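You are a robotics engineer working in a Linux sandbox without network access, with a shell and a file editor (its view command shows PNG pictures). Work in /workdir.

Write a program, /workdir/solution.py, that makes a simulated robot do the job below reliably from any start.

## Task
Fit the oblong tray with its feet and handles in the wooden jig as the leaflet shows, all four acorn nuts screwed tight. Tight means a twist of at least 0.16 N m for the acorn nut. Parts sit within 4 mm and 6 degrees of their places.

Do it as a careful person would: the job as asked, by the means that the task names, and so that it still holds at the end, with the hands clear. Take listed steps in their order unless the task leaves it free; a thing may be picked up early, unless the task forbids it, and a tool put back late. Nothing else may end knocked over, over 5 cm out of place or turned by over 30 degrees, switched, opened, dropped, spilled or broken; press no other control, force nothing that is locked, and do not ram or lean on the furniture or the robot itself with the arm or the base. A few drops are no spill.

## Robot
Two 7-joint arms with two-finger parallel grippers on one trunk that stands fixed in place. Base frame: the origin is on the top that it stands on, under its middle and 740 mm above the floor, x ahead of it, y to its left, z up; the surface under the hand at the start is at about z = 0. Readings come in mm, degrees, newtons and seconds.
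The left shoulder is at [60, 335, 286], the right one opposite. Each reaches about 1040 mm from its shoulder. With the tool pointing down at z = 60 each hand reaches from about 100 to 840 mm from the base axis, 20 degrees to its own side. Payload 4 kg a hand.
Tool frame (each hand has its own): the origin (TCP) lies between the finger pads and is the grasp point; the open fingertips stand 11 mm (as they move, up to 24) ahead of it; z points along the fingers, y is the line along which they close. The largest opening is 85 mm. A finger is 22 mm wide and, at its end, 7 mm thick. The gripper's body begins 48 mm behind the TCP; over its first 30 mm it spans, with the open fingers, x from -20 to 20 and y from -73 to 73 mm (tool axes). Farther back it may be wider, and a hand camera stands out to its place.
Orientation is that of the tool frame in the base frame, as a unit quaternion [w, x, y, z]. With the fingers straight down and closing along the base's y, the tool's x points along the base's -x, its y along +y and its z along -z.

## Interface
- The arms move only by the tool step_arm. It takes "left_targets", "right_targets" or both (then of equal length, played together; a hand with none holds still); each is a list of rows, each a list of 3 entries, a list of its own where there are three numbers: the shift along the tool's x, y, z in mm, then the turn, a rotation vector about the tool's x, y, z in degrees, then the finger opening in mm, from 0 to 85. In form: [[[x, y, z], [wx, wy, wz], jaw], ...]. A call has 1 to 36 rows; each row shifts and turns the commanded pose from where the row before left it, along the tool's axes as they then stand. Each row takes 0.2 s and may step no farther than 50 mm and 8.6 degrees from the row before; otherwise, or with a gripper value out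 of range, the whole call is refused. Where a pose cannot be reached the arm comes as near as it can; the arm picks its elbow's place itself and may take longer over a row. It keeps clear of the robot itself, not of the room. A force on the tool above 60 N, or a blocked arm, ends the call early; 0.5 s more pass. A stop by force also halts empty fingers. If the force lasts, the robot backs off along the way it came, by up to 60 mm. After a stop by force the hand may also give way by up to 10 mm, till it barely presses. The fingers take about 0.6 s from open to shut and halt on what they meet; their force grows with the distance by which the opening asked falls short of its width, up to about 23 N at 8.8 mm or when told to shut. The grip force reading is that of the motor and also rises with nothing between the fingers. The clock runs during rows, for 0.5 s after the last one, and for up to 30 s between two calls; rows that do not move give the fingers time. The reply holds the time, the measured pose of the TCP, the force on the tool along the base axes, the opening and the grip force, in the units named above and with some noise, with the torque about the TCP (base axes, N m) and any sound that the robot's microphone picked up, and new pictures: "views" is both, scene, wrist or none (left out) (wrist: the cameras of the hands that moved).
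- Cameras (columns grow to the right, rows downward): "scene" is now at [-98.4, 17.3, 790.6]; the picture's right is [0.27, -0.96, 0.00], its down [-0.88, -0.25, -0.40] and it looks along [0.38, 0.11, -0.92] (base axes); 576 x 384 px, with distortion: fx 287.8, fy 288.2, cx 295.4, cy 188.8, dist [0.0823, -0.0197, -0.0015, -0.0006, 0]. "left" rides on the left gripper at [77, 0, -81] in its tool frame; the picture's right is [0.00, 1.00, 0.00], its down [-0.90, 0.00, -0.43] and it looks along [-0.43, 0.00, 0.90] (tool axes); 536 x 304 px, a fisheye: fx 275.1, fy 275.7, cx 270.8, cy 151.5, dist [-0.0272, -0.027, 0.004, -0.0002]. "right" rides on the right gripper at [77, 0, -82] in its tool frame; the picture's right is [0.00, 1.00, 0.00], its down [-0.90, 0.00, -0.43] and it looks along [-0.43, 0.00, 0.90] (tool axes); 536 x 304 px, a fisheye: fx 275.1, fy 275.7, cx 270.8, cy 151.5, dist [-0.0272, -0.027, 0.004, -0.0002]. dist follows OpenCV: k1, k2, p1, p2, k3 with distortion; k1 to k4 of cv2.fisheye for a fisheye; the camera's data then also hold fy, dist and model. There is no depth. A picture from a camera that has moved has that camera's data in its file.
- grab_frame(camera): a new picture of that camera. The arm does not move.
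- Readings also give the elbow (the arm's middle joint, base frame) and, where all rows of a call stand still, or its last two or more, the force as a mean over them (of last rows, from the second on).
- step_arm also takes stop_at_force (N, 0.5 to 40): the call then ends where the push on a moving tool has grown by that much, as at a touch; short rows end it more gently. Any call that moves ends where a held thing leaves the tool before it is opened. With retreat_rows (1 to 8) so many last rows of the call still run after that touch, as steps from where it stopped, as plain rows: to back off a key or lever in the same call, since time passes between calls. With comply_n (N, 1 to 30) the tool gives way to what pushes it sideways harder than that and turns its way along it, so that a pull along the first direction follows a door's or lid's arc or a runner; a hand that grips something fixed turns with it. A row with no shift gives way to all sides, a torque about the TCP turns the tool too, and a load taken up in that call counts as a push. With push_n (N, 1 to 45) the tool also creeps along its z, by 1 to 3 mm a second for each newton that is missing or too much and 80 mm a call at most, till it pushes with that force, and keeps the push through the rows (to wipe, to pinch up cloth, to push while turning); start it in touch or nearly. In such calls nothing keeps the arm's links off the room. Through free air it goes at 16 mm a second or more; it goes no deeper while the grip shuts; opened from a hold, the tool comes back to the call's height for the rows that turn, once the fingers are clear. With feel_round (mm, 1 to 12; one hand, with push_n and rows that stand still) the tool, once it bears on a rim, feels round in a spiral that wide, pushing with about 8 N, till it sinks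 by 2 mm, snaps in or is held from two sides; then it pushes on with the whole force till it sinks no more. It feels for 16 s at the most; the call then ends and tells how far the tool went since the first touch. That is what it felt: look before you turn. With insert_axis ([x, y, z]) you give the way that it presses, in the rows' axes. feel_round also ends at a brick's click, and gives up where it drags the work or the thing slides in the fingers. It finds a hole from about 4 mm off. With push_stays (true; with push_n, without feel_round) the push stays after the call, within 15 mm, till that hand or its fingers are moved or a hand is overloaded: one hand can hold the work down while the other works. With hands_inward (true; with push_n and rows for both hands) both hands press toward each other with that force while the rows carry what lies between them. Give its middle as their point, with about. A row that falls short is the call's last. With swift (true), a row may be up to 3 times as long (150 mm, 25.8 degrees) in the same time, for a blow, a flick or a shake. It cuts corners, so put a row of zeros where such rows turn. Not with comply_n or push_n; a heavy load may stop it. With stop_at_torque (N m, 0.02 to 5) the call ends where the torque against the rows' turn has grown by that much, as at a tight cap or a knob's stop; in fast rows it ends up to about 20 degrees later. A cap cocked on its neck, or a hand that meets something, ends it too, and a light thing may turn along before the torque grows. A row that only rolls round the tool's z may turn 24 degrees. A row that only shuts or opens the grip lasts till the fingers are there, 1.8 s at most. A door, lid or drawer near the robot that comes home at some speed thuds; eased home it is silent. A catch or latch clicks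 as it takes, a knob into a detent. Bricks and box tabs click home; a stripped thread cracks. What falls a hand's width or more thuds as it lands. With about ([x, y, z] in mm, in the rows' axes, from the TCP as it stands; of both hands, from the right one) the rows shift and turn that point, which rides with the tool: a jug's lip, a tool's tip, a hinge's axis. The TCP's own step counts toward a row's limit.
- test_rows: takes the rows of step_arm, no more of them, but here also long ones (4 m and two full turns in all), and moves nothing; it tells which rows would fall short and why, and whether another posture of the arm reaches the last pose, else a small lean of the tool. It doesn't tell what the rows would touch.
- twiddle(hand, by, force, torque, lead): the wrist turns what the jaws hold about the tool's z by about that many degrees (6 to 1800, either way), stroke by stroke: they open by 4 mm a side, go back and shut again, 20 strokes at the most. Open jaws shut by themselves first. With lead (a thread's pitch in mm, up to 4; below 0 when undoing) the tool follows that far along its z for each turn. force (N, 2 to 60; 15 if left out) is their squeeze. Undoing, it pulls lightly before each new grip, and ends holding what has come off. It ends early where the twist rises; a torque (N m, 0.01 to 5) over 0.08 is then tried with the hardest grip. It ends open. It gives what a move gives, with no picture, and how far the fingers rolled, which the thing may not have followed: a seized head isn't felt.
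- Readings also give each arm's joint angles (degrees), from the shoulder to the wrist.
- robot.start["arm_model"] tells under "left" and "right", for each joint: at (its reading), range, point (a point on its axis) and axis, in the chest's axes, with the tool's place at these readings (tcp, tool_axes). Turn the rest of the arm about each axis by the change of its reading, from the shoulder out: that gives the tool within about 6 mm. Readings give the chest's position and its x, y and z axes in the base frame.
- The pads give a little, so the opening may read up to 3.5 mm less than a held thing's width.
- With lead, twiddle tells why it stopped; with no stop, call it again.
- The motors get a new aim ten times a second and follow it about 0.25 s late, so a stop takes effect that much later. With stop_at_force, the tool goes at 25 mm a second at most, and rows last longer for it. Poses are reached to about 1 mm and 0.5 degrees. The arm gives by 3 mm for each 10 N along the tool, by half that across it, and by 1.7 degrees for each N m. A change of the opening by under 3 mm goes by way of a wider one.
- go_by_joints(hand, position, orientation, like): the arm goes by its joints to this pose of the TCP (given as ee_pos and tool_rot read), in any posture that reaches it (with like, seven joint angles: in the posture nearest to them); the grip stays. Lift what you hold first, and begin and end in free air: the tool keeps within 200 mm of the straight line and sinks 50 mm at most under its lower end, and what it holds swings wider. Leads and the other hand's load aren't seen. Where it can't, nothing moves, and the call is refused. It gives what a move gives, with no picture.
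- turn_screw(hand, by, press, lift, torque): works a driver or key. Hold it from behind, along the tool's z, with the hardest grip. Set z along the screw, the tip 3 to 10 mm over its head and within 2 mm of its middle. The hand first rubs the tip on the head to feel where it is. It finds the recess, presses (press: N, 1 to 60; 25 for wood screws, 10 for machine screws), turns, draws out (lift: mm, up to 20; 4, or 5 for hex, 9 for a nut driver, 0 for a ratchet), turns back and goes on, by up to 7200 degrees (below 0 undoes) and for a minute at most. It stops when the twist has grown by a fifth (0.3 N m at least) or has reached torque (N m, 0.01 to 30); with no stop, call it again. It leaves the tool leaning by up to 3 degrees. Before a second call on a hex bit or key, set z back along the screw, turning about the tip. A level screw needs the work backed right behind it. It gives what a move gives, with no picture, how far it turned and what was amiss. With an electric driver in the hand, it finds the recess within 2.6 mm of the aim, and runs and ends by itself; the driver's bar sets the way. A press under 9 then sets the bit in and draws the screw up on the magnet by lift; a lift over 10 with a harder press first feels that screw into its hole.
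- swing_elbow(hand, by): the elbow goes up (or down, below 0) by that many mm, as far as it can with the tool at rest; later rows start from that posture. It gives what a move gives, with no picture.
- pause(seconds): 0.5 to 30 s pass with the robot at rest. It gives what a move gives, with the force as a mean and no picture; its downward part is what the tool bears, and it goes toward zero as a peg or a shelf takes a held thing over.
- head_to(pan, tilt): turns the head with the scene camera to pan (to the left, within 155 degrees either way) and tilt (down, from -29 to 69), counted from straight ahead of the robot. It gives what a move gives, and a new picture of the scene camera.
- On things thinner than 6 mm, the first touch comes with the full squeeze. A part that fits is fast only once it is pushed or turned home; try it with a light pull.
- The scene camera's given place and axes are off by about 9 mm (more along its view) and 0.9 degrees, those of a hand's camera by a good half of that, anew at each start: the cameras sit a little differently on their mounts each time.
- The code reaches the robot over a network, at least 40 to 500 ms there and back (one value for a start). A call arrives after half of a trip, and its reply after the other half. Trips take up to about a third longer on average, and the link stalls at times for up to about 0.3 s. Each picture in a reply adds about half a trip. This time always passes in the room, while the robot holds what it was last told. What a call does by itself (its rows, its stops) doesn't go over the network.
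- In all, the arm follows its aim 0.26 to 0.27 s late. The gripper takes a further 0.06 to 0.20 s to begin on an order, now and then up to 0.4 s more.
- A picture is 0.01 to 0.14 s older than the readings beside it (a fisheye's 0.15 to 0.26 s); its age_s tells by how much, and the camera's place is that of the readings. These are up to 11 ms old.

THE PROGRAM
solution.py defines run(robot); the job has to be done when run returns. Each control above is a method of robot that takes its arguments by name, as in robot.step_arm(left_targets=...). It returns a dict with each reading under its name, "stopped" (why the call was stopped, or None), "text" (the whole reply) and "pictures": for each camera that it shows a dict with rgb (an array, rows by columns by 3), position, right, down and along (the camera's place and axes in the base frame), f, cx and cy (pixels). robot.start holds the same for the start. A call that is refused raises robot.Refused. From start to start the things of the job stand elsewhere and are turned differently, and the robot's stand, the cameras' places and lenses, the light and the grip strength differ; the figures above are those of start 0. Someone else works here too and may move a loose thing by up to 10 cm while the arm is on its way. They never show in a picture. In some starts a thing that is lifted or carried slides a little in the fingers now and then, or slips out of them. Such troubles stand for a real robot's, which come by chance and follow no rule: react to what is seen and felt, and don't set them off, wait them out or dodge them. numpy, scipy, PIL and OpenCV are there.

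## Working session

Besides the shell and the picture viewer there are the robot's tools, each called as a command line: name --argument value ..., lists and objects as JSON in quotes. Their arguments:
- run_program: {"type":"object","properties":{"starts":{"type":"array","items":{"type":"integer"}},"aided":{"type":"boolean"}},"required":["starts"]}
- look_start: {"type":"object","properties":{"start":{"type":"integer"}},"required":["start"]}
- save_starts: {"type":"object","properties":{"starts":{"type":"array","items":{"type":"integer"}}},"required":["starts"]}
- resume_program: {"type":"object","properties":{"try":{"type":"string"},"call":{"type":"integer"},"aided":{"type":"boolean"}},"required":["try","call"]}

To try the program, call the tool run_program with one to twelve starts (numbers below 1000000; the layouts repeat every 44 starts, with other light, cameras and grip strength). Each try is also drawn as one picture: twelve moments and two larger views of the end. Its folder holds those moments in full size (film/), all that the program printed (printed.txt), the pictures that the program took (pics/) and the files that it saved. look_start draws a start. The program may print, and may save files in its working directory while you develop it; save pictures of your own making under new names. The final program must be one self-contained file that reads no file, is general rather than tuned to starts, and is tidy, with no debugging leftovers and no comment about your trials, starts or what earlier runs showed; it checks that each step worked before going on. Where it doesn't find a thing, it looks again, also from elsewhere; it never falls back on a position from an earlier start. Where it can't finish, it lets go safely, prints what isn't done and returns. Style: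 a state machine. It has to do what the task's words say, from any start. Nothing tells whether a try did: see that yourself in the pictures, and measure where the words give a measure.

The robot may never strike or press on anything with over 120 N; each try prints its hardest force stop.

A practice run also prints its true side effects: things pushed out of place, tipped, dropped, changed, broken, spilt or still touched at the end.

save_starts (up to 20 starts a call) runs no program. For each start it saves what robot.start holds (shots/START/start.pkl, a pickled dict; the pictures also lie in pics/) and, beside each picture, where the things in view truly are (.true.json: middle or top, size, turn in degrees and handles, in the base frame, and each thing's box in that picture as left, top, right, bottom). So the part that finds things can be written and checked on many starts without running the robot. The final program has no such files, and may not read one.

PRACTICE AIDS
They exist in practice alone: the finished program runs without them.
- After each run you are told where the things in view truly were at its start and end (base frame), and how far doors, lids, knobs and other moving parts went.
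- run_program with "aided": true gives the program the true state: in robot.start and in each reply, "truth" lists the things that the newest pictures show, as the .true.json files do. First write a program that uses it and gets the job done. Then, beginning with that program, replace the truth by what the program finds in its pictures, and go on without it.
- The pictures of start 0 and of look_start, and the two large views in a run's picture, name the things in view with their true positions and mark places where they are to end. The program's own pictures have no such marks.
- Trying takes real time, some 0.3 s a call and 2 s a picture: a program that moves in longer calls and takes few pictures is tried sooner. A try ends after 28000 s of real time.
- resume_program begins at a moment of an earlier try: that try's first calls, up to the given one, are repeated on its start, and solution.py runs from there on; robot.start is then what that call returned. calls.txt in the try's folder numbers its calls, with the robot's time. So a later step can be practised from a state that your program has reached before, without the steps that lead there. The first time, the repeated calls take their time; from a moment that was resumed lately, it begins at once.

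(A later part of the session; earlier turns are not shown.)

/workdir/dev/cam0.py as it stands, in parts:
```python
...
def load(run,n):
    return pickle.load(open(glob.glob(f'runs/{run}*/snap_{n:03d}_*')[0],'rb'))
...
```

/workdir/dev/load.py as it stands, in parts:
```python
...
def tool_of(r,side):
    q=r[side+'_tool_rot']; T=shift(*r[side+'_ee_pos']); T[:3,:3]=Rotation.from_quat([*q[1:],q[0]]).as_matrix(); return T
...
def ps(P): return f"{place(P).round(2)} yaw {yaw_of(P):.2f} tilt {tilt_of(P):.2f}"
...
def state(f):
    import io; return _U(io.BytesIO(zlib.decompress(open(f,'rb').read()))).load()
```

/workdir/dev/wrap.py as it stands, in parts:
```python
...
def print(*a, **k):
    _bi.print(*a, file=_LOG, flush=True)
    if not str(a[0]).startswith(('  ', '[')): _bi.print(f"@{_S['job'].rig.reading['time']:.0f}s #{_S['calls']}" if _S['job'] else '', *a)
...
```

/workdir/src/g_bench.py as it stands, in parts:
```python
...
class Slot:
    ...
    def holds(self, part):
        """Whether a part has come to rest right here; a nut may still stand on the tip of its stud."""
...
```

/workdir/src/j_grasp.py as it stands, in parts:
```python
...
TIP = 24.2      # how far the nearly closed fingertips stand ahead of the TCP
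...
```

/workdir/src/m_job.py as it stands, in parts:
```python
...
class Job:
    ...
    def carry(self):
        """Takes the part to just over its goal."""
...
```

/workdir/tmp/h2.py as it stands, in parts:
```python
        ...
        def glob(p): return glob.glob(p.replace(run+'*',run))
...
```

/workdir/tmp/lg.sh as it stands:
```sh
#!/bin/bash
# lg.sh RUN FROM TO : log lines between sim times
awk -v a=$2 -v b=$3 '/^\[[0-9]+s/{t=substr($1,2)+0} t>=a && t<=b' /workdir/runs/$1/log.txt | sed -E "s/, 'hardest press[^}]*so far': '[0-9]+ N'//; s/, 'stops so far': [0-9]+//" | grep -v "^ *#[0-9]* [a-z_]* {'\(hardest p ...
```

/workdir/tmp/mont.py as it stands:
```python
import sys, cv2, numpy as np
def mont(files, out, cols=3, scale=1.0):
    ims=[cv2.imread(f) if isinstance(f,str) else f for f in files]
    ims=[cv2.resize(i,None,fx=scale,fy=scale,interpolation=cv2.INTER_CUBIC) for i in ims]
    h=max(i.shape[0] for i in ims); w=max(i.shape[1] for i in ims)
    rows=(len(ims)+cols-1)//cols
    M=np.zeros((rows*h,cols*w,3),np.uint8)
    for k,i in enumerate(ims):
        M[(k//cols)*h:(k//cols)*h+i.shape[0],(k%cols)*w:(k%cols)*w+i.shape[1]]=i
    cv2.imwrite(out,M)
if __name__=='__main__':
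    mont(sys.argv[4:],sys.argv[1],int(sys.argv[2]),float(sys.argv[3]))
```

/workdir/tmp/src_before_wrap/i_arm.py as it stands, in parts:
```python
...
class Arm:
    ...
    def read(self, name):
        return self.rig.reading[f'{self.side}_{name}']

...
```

```bash
cd /workdir && cat dev/wrap.py; cat dev/x_slip2.py; cat dev/x_rescue.py; cat src/b_shapes.py
```

```text
# ================================================================ development wrapper
import pickle as _pk, time as _tm, traceback as _tb, base64 as _b64, zlib as _zl, builtins as _bi
np.set_printoptions(precision=1, suppress=True, linewidth=200)
_LOG = open('log.txt', 'w')
def print(*a, **k):
    _bi.print(*a, file=_LOG, flush=True)
    if not str(a[0]).startswith(('  ', '[')): _bi.print(f"@{_S['job'].rig.reading['time']:.0f}s #{_S['calls']}" if _S['job'] else '', *a)
_S = dict(calls=0, looks=0, state='', truth=None, job=None)
_KIND = {'tray foot': 'foot', 'oblong tray': 'tray', 'tray handle': 'handle', 'acorn nut': 'nut', 'leaflet': 'leaflet'}
def _ps(P): return f"({P[0,3]:.1f} {P[1,3]:.1f} {P[2,3]:.1f} y{yaw_of(P):.1f} t{tilt_of(P):.1f})"
def _true(kind, pose):
    c = carry(pose, middle(kind)); T = [t for t in (_S['truth'] or []) if _KIND.get(t['name']) == kind]
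    if not T: return ''
    t = min(T, key=lambda t: np.linalg.norm(vec(*t['centre']) - c)); e = c - t['centre']
    return f" err[{e[0]:.1f} {e[1]:.1f} {e[2]:.1f} y{wrapped(yaw_of(pose) - t['yaw'], dict(SYMMETRY, leaflet=360)[kind]) * (kind != 'nut'):.1f} T{t['tilt']} z{t['foot_top_z'][0]:.0f}]"
_call0 = Rig.call
def _call(self, control, **a):
    _S['calls'] += 1
    r = _call0(self, control, **a)
    if r.get('truth') and control == 'grab_frame': _S['truth'] = r['truth']
    odd = {k: v for k, v in r.items() if not k.startswith(('left_', 'right_', 'chest', 'stopped')) and k not in ('taken', 'text', 'time', 'truth', 'pictures', 'head pan, tilt', 'arm_model') and 'joints allow' not in k and 'so far' not in k}
    if control == 'test_rows': odd = {k: v for k, v in odd.items() if 'fall short' in k}
    if r.get('stopped') and not ('stop_at_force' in a and 'changed by as much' in r['stopped']): odd['STOP'] = r['stopped']
    if odd: print(f"      #{_S['calls']} {control}", str(odd)[:330])
    if control == 'swing_elbow': print('      swing', a, 'now off', np.linalg.norm(posture(a['hand'], self.arms[SIDES.index(a['hand'])].tool)[1] - r[a['hand'] + '_elbow']).round())
    return r
Rig.call = _call
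_look0 = Rig.look
def _look(self, name):
    v = _look0(self, name); j = _S['job']
    pic = dict(v.picture); pic['rgb'] = cv2.imencode('.png', pic['rgb'])[1]
    b = j.bench
    d = dict(pic=pic, name=name, last={k: x for k, x in self.reading.items() if k not in ('pictures', 'arm_model', 'text', 'truth')}, truth=_S['truth'], state=_S['state'],
             wood=v.camera.wood, mount=v.camera.mount, call=_S['calls'], load={a.side: (a.load.kind, a.load.pose) for a in self.arms if a.load},
             bench=b and dict(top=b.top.astype(np.float16), jig=b.jig, leaflet=b.leaflet, wall=b.wall, loose=[(p.kind, p.pose, p.quality, p.sure) for p in b.loose], filled=[s.filled for s in b.slots], untouched=b.untouched))
    open(f"look_{_S['looks']:03d}.pkl", 'wb').write(_zl.compress(_pk.dumps(d), 1)); v.number = _S['looks']; _S['looks'] += 1
    return v
Rig.look = _look
_fit0 = fit
def fit(kind, pose, views, *a, **k):
    f = _fit0(kind, pose, views, *a, **k)
    import sys; who = sys._getframe(1).f_code.co_name
    if who not in ('identify', '<genexpr>', 'examine'):
        print(f"      fit {who} L{getattr(views[0], 'number', '')} {kind} {_ps(f.pose)} m{f.match:.2f} s{f.seen:.2f} d{twist_between(pose, f.pose)}" + (_true('tray' if kind == 'holes' else kind, f.pose) if kind != 'jig' else ''))
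    return f
_cal0 = calibrate
def calibrate(jig, views):
    p, m = _cal0(jig, views); print('      calibrate', _ps(jig), '->', _ps(p), np.round(np.array(m) * 100).astype(int), {k: c.mount.round(2).tolist() for k, c in _S['job'].rig.cameras.items()}); return p, m
_spot0 = spot
def spot(view, *a):
    S = _spot0(view, *a)
    if _S['state'] != 'measure_jig' or not view.lens.fisheye:
        print(f"      spot L{getattr(view, 'number', '')}", ' | '.join(f"{s.kind}{'-lying' if s.fallen else ''} q{s.quality:.2f} ({s.pose[0,3]:.0f} {s.pose[1,3]:.0f} {s.pose[2,3]:.0f})" + _true(s.kind, s.pose) for s in S))
    return S
_ex0, _ext0, _rel0 = examine, examine_tray, relocate
def _show(t): return f"{t.kind} {_ps(t.pose)} q{t.quality:.2f}" + _true(t.kind, t.pose) if t else 'NONE'
def examine(views, bench, point):
    t = _ex0(views, bench, point); print(f"      examine L{[v.number for v in views]} at {point.round()} -> {_show(t)}"); return t
def examine_tray(views, pose):
    t = _ext0(views, pose); print(f"      examine_tray L{[v.number for v in views]} -> {_show(t)}"); return t
def relocate(view, part):
    p = _rel0(view, part); print(f"      relocate L{view.number} {part.kind} was{_true(part.kind, part.pose)} -> " + ('NONE' if p is None else _ps(p) + _true(part.kind, p))); return p
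_glide0 = Arm.glide
def _glide(self, end, step=20.0, **o):
    r = _glide0(self, end, step, **o); j = _S['job']
    if 'stop_at_force' in o and _S['state'] == 'gauge': print(f"      gauge {carry(inverse(j.task.slot.pose), carry(self.tool, (0, 0, TIP)))} {r}"[:60])
    if 'stop_at_force' in o and self.load and j.task.transfer and (r or step < 2):
        print(f"      lowered: off goal {twist_between(j.task.transfer.goal, self.tool @ self.load.pose)} F{self.read('force')} w{self.width} {'touch' if r else 'free'}")
    return r
Arm.glide = _glide
_play0 = Arm.play
def _play(self, poses, jaws=None, **o):
    r = _play0(self, poses, jaws, **o)
    if _S['state'] == 'run_down' and self.jaw == 0: print(f"      stroke T{self.read('wrist_torque')} F{self.read('force')} w{self.width} g{self.read('gripper_force')}")
    return r
Arm.play = _play
_take0 = Job.take_on
def _take(self, part, slot):
    r = _take0(self, part, slot); t = self.task and self.task.transfer
    print(f"      plan {part.kind} {_ps(part.pose)} q{part.quality:.2f} -> {slot and slot.name}: " + (f"{t.side}{' RESCUE w%.0f'%t.holds.width if self.bench.doubt else ''} cost {t.cost:.1f} skew {t.skew:.1f} goal {_ps(t.goal)}" if r else 'NONE'))
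    return r
Job.take_on = _take
def _state(name):
    f = getattr(Job, name)
    def g(self):
        _S['state'] = name
        print(f"[{self.rig.reading['time']:.0f}s #{_S['calls']} cpu{_tm.process_time():.0f}] {name}", flush=True)
        if self.bench and self.bench.slots:
            keep = dict(bench=self.bench, cameras=self.rig.cameras, stage=self.stage, state=name, looks=self.motion.looks, more=dict(upset=self.upset, studied=self.studied), tried=self.motion.tried, task=self.task and {**vars(self.task), 'arm': self.task.arm and self.task.arm.side},
                        arms=[{k: v for k, v in vars(a).items() if k != 'rig'} for a in self.rig.arms], reading={k: x for k, x in self.rig.reading.items() if k not in ('pictures', 'arm_model', 'text', 'truth')})
            open(f"state_{_S['calls']:04d}_{name}.pkl", 'wb').write(_zl.compress(_dumps(keep), 1))
        if _STOP(self, name): return None
        if name in ('seat', 'set_down') and self.task.arm.load and self.rig.robot.start.get('truth') is not None and self.task.arm.load.kind != 'tray':
            a = self.task.arm; self.rig.look(a.side); print('      HELD', a.load.kind, _true(a.load.kind, a.tool @ a.load.pose), 'w', a.width, a.load.width)
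        r = f(self)
        if name == 'take_stock' and r == self.choose:
            for p in self.bench.loose: print(f"      stock {p.kind} {_ps(p.pose)} q{p.quality:.2f} {'sure' if p.sure else ''}")
        if name == 'measure_jig':
            for p in self.bench.loose: print(f"      loose {p.kind} {_ps(p.pose)} q{p.quality:.2f} {'sure' if p.sure else ''}")
            print('      leaflet', _ps(self.bench.leaflet), 'wall', _ps(self.bench.wall))
        return r
    setattr(Job, name, g)
class _P(_pk.Pickler):
    def persistent_id(self, o): return o.__name__ if isinstance(o, type) and o.__name__ in ('Bench', 'Thing', 'Slot', 'Load', 'Transfer', 'Camera', 'Stroke', 'Holds') else None
class _U(_pk.Unpickler):
    def persistent_load(self, n): return globals()[n]
def _dumps(o):
    import io; f = io.BytesIO(); _P(f).dump(o); return f.getvalue()
for _n in 'survey measure_jig take_stock study put_away choose approach grasp carry line_up_tray seat release set_down inspect reach_nut run_down tighten gauge recover'.split(): _state(_n)
def _STOP(job, name): return False
_RESUME = None
def run(robot):
    if _RESUME:
        import io; k = _U(io.BytesIO(_zl.decompress(_b64.b64decode(_RESUME)))).load(); _S['calls'] = _RESUME_CALL
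        robot.start = {**k['reading'], **robot.start, 'pictures': {}}
    job = _S['job'] = Job(robot)
    if _RESUME:
        job.bench, job.rig.cameras, job.stage = k['bench'], k['cameras'], k['stage']; job.motion = Motion(job.rig, job.bench); job.motion.looks, job.motion.tried = k['looks'], k['tried']; vars(job).update(k['more'])
        for a, v in zip(job.rig.arms, k['arms']): vars(a).update(v)
        if k['task']: job.task = Task(**{**k['task'], 'arm': k['task']['arm'] and job.rig.arms[SIDES.index(k['task']['arm'])]})
        job.survey = getattr(job, k['state'])
    try: job.run()
    except Exception: print('CRASH', _tb.format_exc())
    print(f"END {job.rig.reading['time']:.0f}s calls {_S['calls']} looks {_S['looks']} cpu {_tm.process_time():.0f} mishaps {job.mishaps}")
# practice harness: let go of carried parts at random moments, to test the recovery
_H = dict(rng=None, n=0)
_travel0 = Motion.travel
def _travel(self, arm, end, jaw=None):
    if _H['rng'] is None: _H['rng'] = np.random.default_rng(int(abs(self.bench.jig[0, 3]) * 1000) % 9973)
    rng = _H['rng']
    if arm.load and _S['state'] == 'carry' and _S['job'].task.slot and _H['n'] < 3 and rng.random() < {'tray': 0.0, 'foot': 0.2, 'handle': 0.4, 'nut': 0.3}[arm.load.kind]:
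        way = next((w for w, _ in itertools.islice(self.space(arm, as_it_is=True).ways(arm.joints, arm.aim, end, arm.width, arm.load), 4) if arm.manages(w)), None)
        if way:
            _H['n'] += 1; n = len(way); k = int(rng.integers(max(1, n - 4), n + 1) if rng.random() < 0.6 else rng.integers(1, n + 1))
            arm.play(way[:k]); kind = arm.load.kind; at = arm.tool @ arm.load.pose
            arm.grip(arm.width + (25 if kind == 'tray' else 10)); self.rig.call('pause', seconds=1.5); arm.grip(0)
            print(f'HARNESS drop {kind} at {_ps(at)} row {k}/{n} width {arm.width}')
            if not arm.holding: raise Mishap(f'the {kind} has slipped out of the fingers')
    return _travel0(self, arm, end, jaw)
Motion.travel = _travel
# practice harness: force the makeshift holds
_R = dict(n=0)
_take1 = Job.take_on
def _take2(self, part, slot):
    rng = _H['rng'] or np.random.default_rng(1)
    if part.kind != 'tray' and not part.set_aside and _R['n'] < 4 and (part.astray or rng.random() < 0.12):
        fams = list(makeshift_holds(part)); fam = fams[int(rng.random() < 0.65) if part.fallen else 0]
        places = self.motion.free_places(part.kind, part.centre, [part]); self.bench.doubt = -8
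        t = self.motion.plan(part, [fam], places @ as_it_lies(part.kind, part.pose))
        if t:
            _R['n'] += 1; pk = part.pose @ t.grasp
            print(f"HARNESS rescue {part.kind} {_ps(part.pose)} w{t.holds.width} cost {t.cost:.1f} z {pk[:3, 2].round(2)} goal {_ps(t.goal)}")
            self.task = Task(part, None, t, self.rig.arms[SIDES.index(t.side)]); return True
        self.bench.doubt = 0
    return _take1(self, part, slot)
Job.take_on = _take2


# ---------------------------------------------------------------- the things of the job

def lathe(profile, count=24):
    """Points on a solid of revolution about z, from its (radius, height) profile."""
    angles = np.linspace(0, 2 * np.pi, count, endpoint=False)
    return np.array([(r * np.cos(a), r * np.sin(a), z) for r, z in profile for a in angles])


def box(xs, ys, zs):
    return np.array(list(itertools.product(xs, ys, zs)), float)


def oval(half_length, half_width, z, count=96):
    """The tray's outline, a superellipse."""
    angles = np.linspace(0, 2 * np.pi, count, endpoint=False)
    cos, sin = np.cos(angles), np.sin(angles)
    radius = (cos ** 4 + sin ** 4) ** -0.25
    return np.c_[half_length * radius * cos, half_width * radius * sin, np.full(count, float(z))]


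def rod(start, end, radius):
    ball = lathe([(radius * np.cos(a), radius * np.sin(a)) for a in np.radians([-70, -35, 0, 35, 70])], 10)
    return np.vstack([ball + start, ball + end])


SHEET = shift(0, -27, 132.5) @ turn(x=-27.5)    # the middle of the leaflet's printed side, which leans back
SHEET_HALF = vec(210, 149.4)


def sheet_points(xs, heights):
    return carry(SHEET, box(xs, (0,), (vec(*heights) / SHEET[2, 3] - 1) * SHEET_HALF[1]))


JIG_HALF = (135.0, 80.0)
JIG_TOP = 18.0
JIG_EDGE = 16.4     # where the bevelled edges show
POCKET_HALF = 12.0
POCKET_FLOOR = 11.0
STUD_X, STUD_Y = 102.0, 52.0
STUDS = [(i * STUD_X, j * STUD_Y) for i in (1, -1) for j in (1, -1)]

# Each shape is a list of convex pieces, with the origin in the middle of its underside.
SHAPES = {
    'foot': [box((-10.9, 10.9), (-10.9, 10.9), (0, 7.3)),
             lathe([(8, 7), (11.2, 10.5), (11.4, 19), (9.6, 22.5), (6.5, 24.5)]),
             lathe([(6.5, 25), (11.1, 29), (11.1, 31)]),
             lathe([(2.55, 31), (2.55, 46), (1.7, 47)], 12)],
    'nut': [lathe([(9.3, 0), (11.8, 6.1), (11.5, 16.6), (9.5, 21.2), (6.8, 25.1), (1.5, 29)])],
    'handle': [np.vstack([lathe([(10, 0), (10, 3)]) + (0, side * STUD_Y, 0) for side in (1, -1)]),
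               lathe([(5.8, -10), (5.8, 10)])[:, [0, 2, 1]] + (0, 0, 44.5)]
              + [rod((0, side * y0, z0), (0, side * y1, z1), radius)
                 for side in (1, -1)
                 for y0, z0, y1, z1, radius in ((17, 3, 17, 5, 5), (17, 5, 21, 32, 3), (21, 32, 17, 42, 3.5),
                                                (17, 42, 10, 44.5, 4))],
    'tray': [np.vstack([oval(149.1, 99.6, 23.2), oval(136, 87, 0)])],
    'holes': [box((-STUD_X, STUD_X), (-STUD_Y, STUD_Y), (1.5,))],
    'leaflet': [np.vstack([sheet_points((-210, 210), (0, 265)), box((-210, 210), (96,), (0,))])],
    'jig': [box((-JIG_HALF[0], JIG_HALF[0]), (-JIG_HALF[1], JIG_HALF[1]), (0, JIG_TOP))],
}


@lru_cache(maxsize=None)
def middle(kind):
    points = np.vstack(SHAPES[kind])
    return (points.min(0) + points.max(0)) / 2


def underside(kind, pose):
    """The height of a thing's lowest point."""
    return carry(pose, np.vstack(SHAPES[kind]))[:, 2].min()
```

```bash
cd /workdir && cat > tmp/d9.py <<'EOF'
exec(open('dev/load.py').read())
import glob
for run in ('033_start56','033_start60','033_start55'):
    for f in sorted(glob.glob(f'runs/{run}/state_*_recover.pkl')):
        k=state(f); t=k['task']
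        if t and t['arm'] and t['transfer']:
            r=k['reading']; s=t['arm']; T=tool_of(r,s)
            print(f[5:],round(r['time']),t['part'].kind,'hold w',t['transfer'].holds.width,'read',r[s+'_gripper_width'],'grasp in part',ps(t['transfer'].grasp),'tips at',carry(t['transfer'].grasp,(0,0,TIP)).round(1))
EOF
python3 tmp/d9.py
```

```text
033_start56/state_0111_recover.pkl 212 foot hold w 22.5 read 0.0 grasp in part [ 0.   0.  33.2] yaw 135.00 tilt 180.00 tips at [0. 0. 9.]
033_start56/state_0224_recover.pkl 433 foot hold w 22.5 read 0.0 grasp in part [ 1.32  0.35 34.74] yaw 15.00 tilt 170.00 tips at [-2.7 -0.7 10.9]
033_start56/state_0352_recover.pkl 695 handle hold w 47 read 50.7 grasp in part [ 4.45 -0.   47.61] yaw -0.00 tilt 165.00 tips at [-1.8  0.  24.2]
033_start56/state_0605_recover.pkl 1236 nut hold w 23.5 read 0.0 grasp in part [ 1.34  1.34 28.74] yaw 45.00 tilt 170.00 tips at [-1.6 -1.6  4.9]
033_start56/state_0638_recover.pkl 1292 nut hold w 23.5 read 23.3 grasp in part [ 0.49  1.83 28.74] yaw 75.00 tilt 170.00 tips at [-0.6 -2.2  4.9]
033_start56/state_0682_recover.pkl 1370 nut hold w 23.5 read 0.1 grasp in part [ 0.   0.  27.2] yaw 135.00 tilt 180.00 tips at [0. 0. 3.]
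033_start56/state_0831_recover.pkl 1670 nut hold w 23.5 read 23.2 grasp in part [ 1.34 -1.34 28.74] yaw 135.00 tilt 170.00 tips at [-1.6  1.6  4.9]
033_start56/state_1135_recover.pkl 2278 tray hold w 3.5 read 13.6 grasp in part [   1.72 -101.72   27.89] yaw -174.51 tilt 145.68 tips at [ -2.5 -88.7   7.9]
033_start56/state_1156_recover.pkl 2318 tray hold w 3.5 read 13.6 grasp in part [ -1.72 101.72  27.89] yaw 5.49 tilt 145.68 tips at [ 2.5 88.7  7.9]
033_start60/state_0120_recover.pkl 186 foot hold w 22.5 read 5.7 grasp in part [ 0.   0.  33.2] yaw 150.00 tilt 180.00 tips at [0. 0. 9.]
033_start60/state_0206_recover.pkl 325 foot hold w 22.5 read 0.0 grasp in part [ 0.   0.  33.2] yaw -45.00 tilt 180.00 tips at [0. 0. 9.]
033_start60/state_0243_recover.pkl 389 foot hold w 22.5 read 0.0 grasp in part [ 0.   0.  33.2] yaw -45.00 tilt 180.00 tips at [0. 0. 9.]
033_start60/state_0300_recover.pkl 470 tray hold w 3.5 read 14.2 grasp in part [   1.72 -101.72   27.89] yaw 5.49 tilt 145.68 tips at [ -2.5 -88.7   7.9]
033_start60/state_0371_recover.pkl 608 handle hold w 12 read 0.0 grasp in part [ 0.   0.  46.5] yaw 90.00 tilt 180.00 tips at [ 0.   0.  22.3]
033_start60/state_0392_recover.pkl 638 handle hold w 47 read 50.8 grasp in part [ 0.   0.  48.2] yaw -0.00 tilt 180.00 tips at [ 0.  0. 24.]
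033_start60/state_0421_recover.pkl 690 handle hold w 47 read 50.6 grasp in part [-4.45  0.   47.61] yaw 180.00 tilt 165.00 tips at [ 1.8  0.  24.2]
033_start60/state_0444_recover.pkl 726 handle hold w 47 read 50.5 grasp in part [-12.16   0.    43.16] yaw 180.00 tilt 135.00 tips at [ 4.9  0.  26.1]
033_start60/state_0472_recover.pkl 805 handle hold w 47 read 50.8 grasp in part [ 8.6 -0.  45.9] yaw -0.00 tilt 150.00 tips at [-3.5  0.  24.9]
033_start60/state_0585_recover.pkl 1014 handle hold w 12 read 12.2 grasp in part [ 0.    0.68 46.38] yaw -90.00 tilt 160.00 tips at [-0.  -7.6 23.6]
033_start55/state_0199_recover.pkl 354 foot hold w 22.5 read 0.0 grasp in part [-1.32  0.35 34.74] yaw -15.00 tilt 170.00 tips at [ 2.7 -0.7 10.9]
033_start55/state_0439_recover.pkl 834 handle hold w 12 read 0.0 grasp in part [ 0.   0.  46.5] yaw -90.00 tilt 180.00 tips at [ 0.   0.  22.3]
033_start55/state_0547_recover.pkl 1122 nut hold w 23.5 read 0.0 grasp in part [ 0.95 -1.64 28.74] yaw -60.00 tilt 170.00 tips at [-1.2  2.   4.9]
033_start55/state_0656_recover.pkl 1417 nut hold w 23.5 read 0.0 grasp in part [ 0.    1.89 28.74] yaw 90.00 tilt 170.00 tips at [-0.  -2.3  4.9]
```

```bash
cd /workdir && grep -h "HELD handle" runs/*/log.txt | awk '$(NF)>30' | head -30; echo; bash tmp/lg.sh 033_start60 400 480 200 | head -70; echo -----; bash tmp/lg.sh 033_start60 940 1020 200 | head -50
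```

```text
      HELD handle  err[0.8 -1.5 -0.1 y0.4 T3 z23] w 50.7 50.7
      HELD handle  err[0.1 -0.7 1.2 y-0.1 T1 z23] w 50.8 50.8
      HELD handle  err[-0.3 -1.3 -0.9 y0.1 T5 z23] w 51.4 51.4

[403s #253 cpu33] take_stock
      stock nut (598.6 -206.9 0.0 y0.1 t0.0) q0.62 sure
      stock nut (353.8 -271.9 0.0 y-1.2 t0.0) q0.58 sure
      stock nut (407.4 -173.8 0.0 y1.5 t0.0) q0.80 sure
      stock handle (498.0 -131.0 0.0 y3.3 t0.0) q0.82 sure
      stock tray (345.8 425.4 0.0 y80.6 t0.0) q1.00 sure
      stock nut (111.2 -51.6 0.0 y-6.0 t0.0) q1.04 sure
      stock handle (349.4 -399.3 0.0 y24.7 t0.0) q0.67 sure
      stock foot (277.2 -137.6 0.0 y50.3 t0.0) q1.00 sure
      stock nut (429.0 -42.1 0.0 y0.0 t0.0) q0.00 
[403s #253 cpu33] choose
[403s #253 cpu33] inspect
      fit shows L45 foot (327.9 206.1 11.0 y90.4 t0.0) m0.67 s1.00 d[0.1 2.8 0.  0.  0.  0.4] err[-0.1 4.1 -0.5 y0.4 T0 z11]
      fit shows L46 foot (327.5 203.3 11.0 y89.2 t0.0) m0.84 s1.00 d[-0.3  0.1  0.   0.   0.  -0.8] err[-0.5 1.3 -0.5 y-0.8 T0 z11]
      fit shows L45 foot (431.7 203.8 11.0 y89.9 t0.0) m0.61 s0.69 d[-0.   0.6  0.   0.   0.  -0.1] err[-0.3 1.8 -0.5 y-0.1 T0 z11]
      fit shows L45 foot (327.1 -1.0 11.0 y89.9 t0.0) m0.93 s1.00 d[-0.7 -0.2  0.   0.   0.  -0.1] err[-0.9 1.0 -0.5 y-0.1 T0 z11]
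      spot L45 
[416s #262 cpu34] choose
      plan foot (277.2 -137.6 0.0 y50.3 t0.0) q1.00 -> foot 4: left cost 0.1 skew 0.0 goal (431.8 -0.7 11.0 y90.0 t0.0)
[416s #263 cpu34] approach
      relocate L47 foot was err[0.2 1.4 -0.5 y1.3 T0 z0] -> (277.3 -137.8 0.0 y50.2 t0.0) err[0.3 1.2 -0.5 y1.2 T0 z0]
[423s #267 cpu34] grasp
      fit gripped L48 foot (277.7 -137.1 0.0 y50.1 t0.0) m0.80 s0.51 d[ 0.4  0.8  0.   0.   0.  -0.1] err[-0.3 0.9 -0.5 y1.1 T0 z0]
[434s #274 cpu34] carry
[437s #276 cpu34] seat
      HELD foot  err[-0.5 0.8 0.2 y1.0 T0 z36] w 22.6 22.6
      lowered: off goal [-0.1 -0.8  0.1  0.1 -0.3 -0.1] F[-0.5, 0.1, -0.3] w22.6 touch
[446s #282 cpu35] release
      fit shows L50 foot (431.9 -1.5 11.0 y90.1 t0.0) m0.70 s1.00 d[ 0.1 -0.8  0.   0.   0.   0. ] err[-0.1 0.5 -0.5 y0.1 T0 z11]
[451s #286 cpu35] choose
[451s #286 cpu35] inspect
      fit shows L51 foot (326.8 204.0 11.0 y90.3 t0.0) m0.89 s1.00 d[-0.9  0.8  0.   0.   0.   0.3] err[-1.2 2.0 -0.5 y0.3 T0 z11]
      fit shows L51 foot (432.1 203.8 11.0 y90.1 t0.0) m0.91 s1.00 d[0.3 0.5 0.  0.  0.  0. ] err[0.1 1.8 -0.5 y0.1 T0 z11]
      fit shows L51 foot (327.2 -0.7 11.0 y90.0 t0.0) m0.74 s1.00 d[-0.6  0.   0.   0.   0.  -0. ] err[-0.8 1.3 -0.5 y-0.0 T0 z11]
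      fit shows L51 foot (432.5 -1.0 11.0 y90.1 t0.0) m0.86 s1.00 d[ 0.7 -0.2  0.   0.   0.   0.1] err[0.5 1.0 -0.5 y0.1 T0 z11]
      spot L51 
[455s #290 cpu35] choose
      plan tray (345.8 425.4 0.0 y80.6 t0.0) q1.00 -> tray: left cost 3.6 skew 0.2 goal (379.8 101.3 43.0 y-90.0 t0.0)
[455s #291 cpu35] approach
      fit relocate L52 tray (343.5 422.1 0.0 y82.8 t0.0) m0.73 s0.58 d[-2.3 -3.2  0.   0.   0.   2.2] err[-2.5 -1.9 -0.4 y1.8 T0 z0]
      relocate L52 tray was err[-0.2 1.4 -0.4 y-0.4 T0 z0] -> (345.8 425.4 0.0 y80.6 t0.0) err[-0.2 1.4 -0.4 y-0.4 T0 z0]
[463s #295 cpu35] grasp
      fit relocate L53 tray (343.4 412.7 0.0 y81.1 t0.0) m0.62 s0.46 d[ -2.5 -12.6   0.    0.    0.    0.4] err[-2.6 -11.3 -0.4 y0.1 T0 z0]
      relocate L53 tray was err[-0.2 1.4 -0.4 y-0.4 T0 z0] -> NONE
the tray is not where it was
[470s #300 cpu36] recover
[474s #302 cpu36] choose
[474s #302 cpu36] take_stock
[474s #302 cpu36] study
      fit search L54 tray (346.1 425.2 0.0 y81.0 t0.0) m0.95 s0.83 d[2.1 1.2 0.  0.  0.  6. ] err[0.1 1.2 -0.4 y0.0 T0 z0]
      fit search L55 tray (346.2 424.9 0.0 y80.6 t0.0) m0.95 s0.89 d[2.2 8.9 0.  0.  0.  5.6] err[0.2 0.9 -0.4 y-0.4 T0 z0]
      fit examine_tray L54 tray (346.2 425.0 0.0 y80.8 t0.0) m0.92 s0.86 d[-0.  -0.1  0.   0.   0.   0. ] err[0.2 1.0 -0.4 y-0.2 T0 z0]
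      examine_tray L[54, 55] -> tray (346.2 425.0 0.0 y80.8 t0.0) q0.92 err[0.2 1.0 -0.4 y-0.2 T0 z0]
      spot L54 
      spot L55 
-----
[944s #552 cpu109] grasp
      fit gripped L97 handle (349.6 -400.3 0.0 y24.4 t0.0) m1.00 s0.43 d[ 0.2 -0.1  0.   0.   0.  -0.4] err[-0.4 0.7 -0.7 y-0.6 T1 z0]
[955s #559 cpu109] carry
[960s #561 cpu109] seat
      HELD handle  err[-0.3 -0.7 -1.1 y-0.1 T5 z73] w 12.2 12.2
      lowered: off goal [ 0.2  0.2 12.7  0.1 -0.1 -0.1] F[0.1, 0.2, 0.1] w12.2 touch
      lowered: off goal [ 0.4 -0.7 12.2 -0.2  0.2  0.4] F[0.3, -0.3, 0.1] w12.2 touch
      lowered: off goal [ 0.3 -0.5 12.1 -0.2  0.1  0.1] F[-0.5, -1.4, 0.4] w12.2 touch
[986s #572 cpu109] carry
[988s #574 cpu109] seat
      HELD handle  err[0.2 -0.8 -1.0 y-1.1 T4 z74] w 12.2 12.2
      lowered: off goal [-0.   0.2 12.6  0.4  0.1 -0. ] F[1.4, 0.2, 0.7] w12.2 touch
      lowered: off goal [ 0.4 -1.  11.7 -0.5 -0.4  0.1] F[-0.6, -1.6, 0.7] w12.2 touch
      lowered: off goal [ 0.1 -0.  12.1 -0.3 -0.   0.3] F[-0.7, -1.1, 0.2] w12.2 touch
the handle 2 does not go in
[1014s #585 cpu109] recover
[1014s #585 cpu109] put_away
[1017s #587 cpu109] carry
[1020s #589 cpu109] set_down
      HELD handle  err[0.8 -0.8 -0.9 y-1.0 T4 z24] w 12.2 12.2
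      lowered: off goal [-1.2 -0.3  0.8  0.  -0.1 -0.1] F[-0.1, 0.4, 0.1] w12.2 touch
```

```bash
cd /workdir && bash tmp/lg.sh 033_start55 1370 1470 200 | head -70
```

```text
[1372s #639 cpu120] tighten
      #642 twiddle {'fingers rolled': 1.0, 'strokes': 2, 'STOP': 'the twist at the wrist rose to the torque asked for'}
[1389s #642 cpu120] gauge
      gauge [-0.8  0.4 28.8] stopped in row 13 (right hand):
[1399s #646 cpu120] choose
      plan nut (149.9 100.8 0.0 y-2.6 t0.0) q0.60 -> nut 3: right cost 0.5 skew 0.2 goal (448.0 21.0 56.0 y30.1 t0.0)
[1402s #648 cpu121] approach
      relocate L101 nut was err[0.9 -3.2 -0.5 y0.0 T0 z0] -> (148.7 103.1 0.0 y-2.6 t0.0) err[-0.3 -0.9 -0.5 y0.0 T0 z0]
[1409s #652 cpu121] grasp
the fingers have missed the nut
[1417s #656 cpu121] recover
[1421s #658 cpu121] choose
[1421s #658 cpu121] take_stock
[1421s #658 cpu121] study
      examine L[102, 103] at [149. 103.  14.] -> NONE
      examine L[102, 103, 104] at [149. 103.  14.] -> NONE
      spot L102 nut q0.00 (392 54 46) err[-259.8 31.7 -3.5 y-0.0 T0 z50] | nut q0.31 (112 51 0) err[0.0 -0.8 -0.5 y-0.0 T0 z0]
      spot L103 nut q0.00 (125 54 0) err[12.6 2.2 -0.5 y-0.0 T0 z0]
      spot L104 nut q1.12 (112 51 0) err[0.2 -0.6 -0.5 y-0.0 T0 z0]
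[1436s #670 cpu122] take_stock
[1436s #670 cpu122] study
      fit at_rest L105 nut (112.4 51.2 0.0 y5.1 t0.0) m0.95 s1.00 d[ 0.1  0.1  0.   0.   0.  -0.1] err[0.4 -0.8 -0.5 y-0.0 T0 z0]
      examine L[105, 106] at [112.  51.  14.] -> nut (112.4 51.2 0.0 y5.1 t0.0) q0.94 err[0.4 -0.8 -0.5 y-0.0 T0 z0]
      fit at_rest L105 nut (112.2 51.2 0.0 y49.4 t0.0) m0.93 s1.00 d[-0.1 -0.   0.   0.   0.   1.3] err[0.2 -0.8 -0.5 y0.0 T0 z0]
      examine L[105, 106, 107] at [112.  51.  14.] -> nut (112.2 51.2 0.0 y49.4 t0.0) q0.92 err[0.2 -0.8 -0.5 y0.0 T0 z0]
      spot L105 
      spot L106 
      spot L107 
[1456s #683 cpu124] take_stock
      stock nut (128.7 -70.7 0.0 y1.3 t0.0) q1.17 sure
      stock nut (392.2 53.7 46.0 y0.0 t0.0) q0.00 
      stock nut (112.2 51.2 0.0 y49.4 t0.0) q1.00 sure
[1456s #683 cpu124] choose
[1456s #683 cpu124] inspect
[1456s #683 cpu124] choose
      plan nut (128.7 -70.7 0.0 y1.3 t0.0) q1.17 -> nut 3: right cost 0.9 skew 0.2 goal (448.0 21.0 56.0 y30.1 t0.0)
[1456s #684 cpu125] approach
      relocate L108 nut was err[-0.3 -0.7 -0.5 y-0.0 T0 z0] -> (128.6 -70.5 0.0 y1.3 t0.0) err[-0.4 -0.5 -0.5 y-0.0 T0 z0]
[1464s #688 cpu125] grasp
      fit gripped L109 nut (128.5 -70.9 0.0 y1.2 t0.0) m0.89 s0.59 d[-0.1 -0.4  0.   0.   0.  -0.1] err[0.5 -0.9 -0.5 y-0.0 T0 z0]
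```

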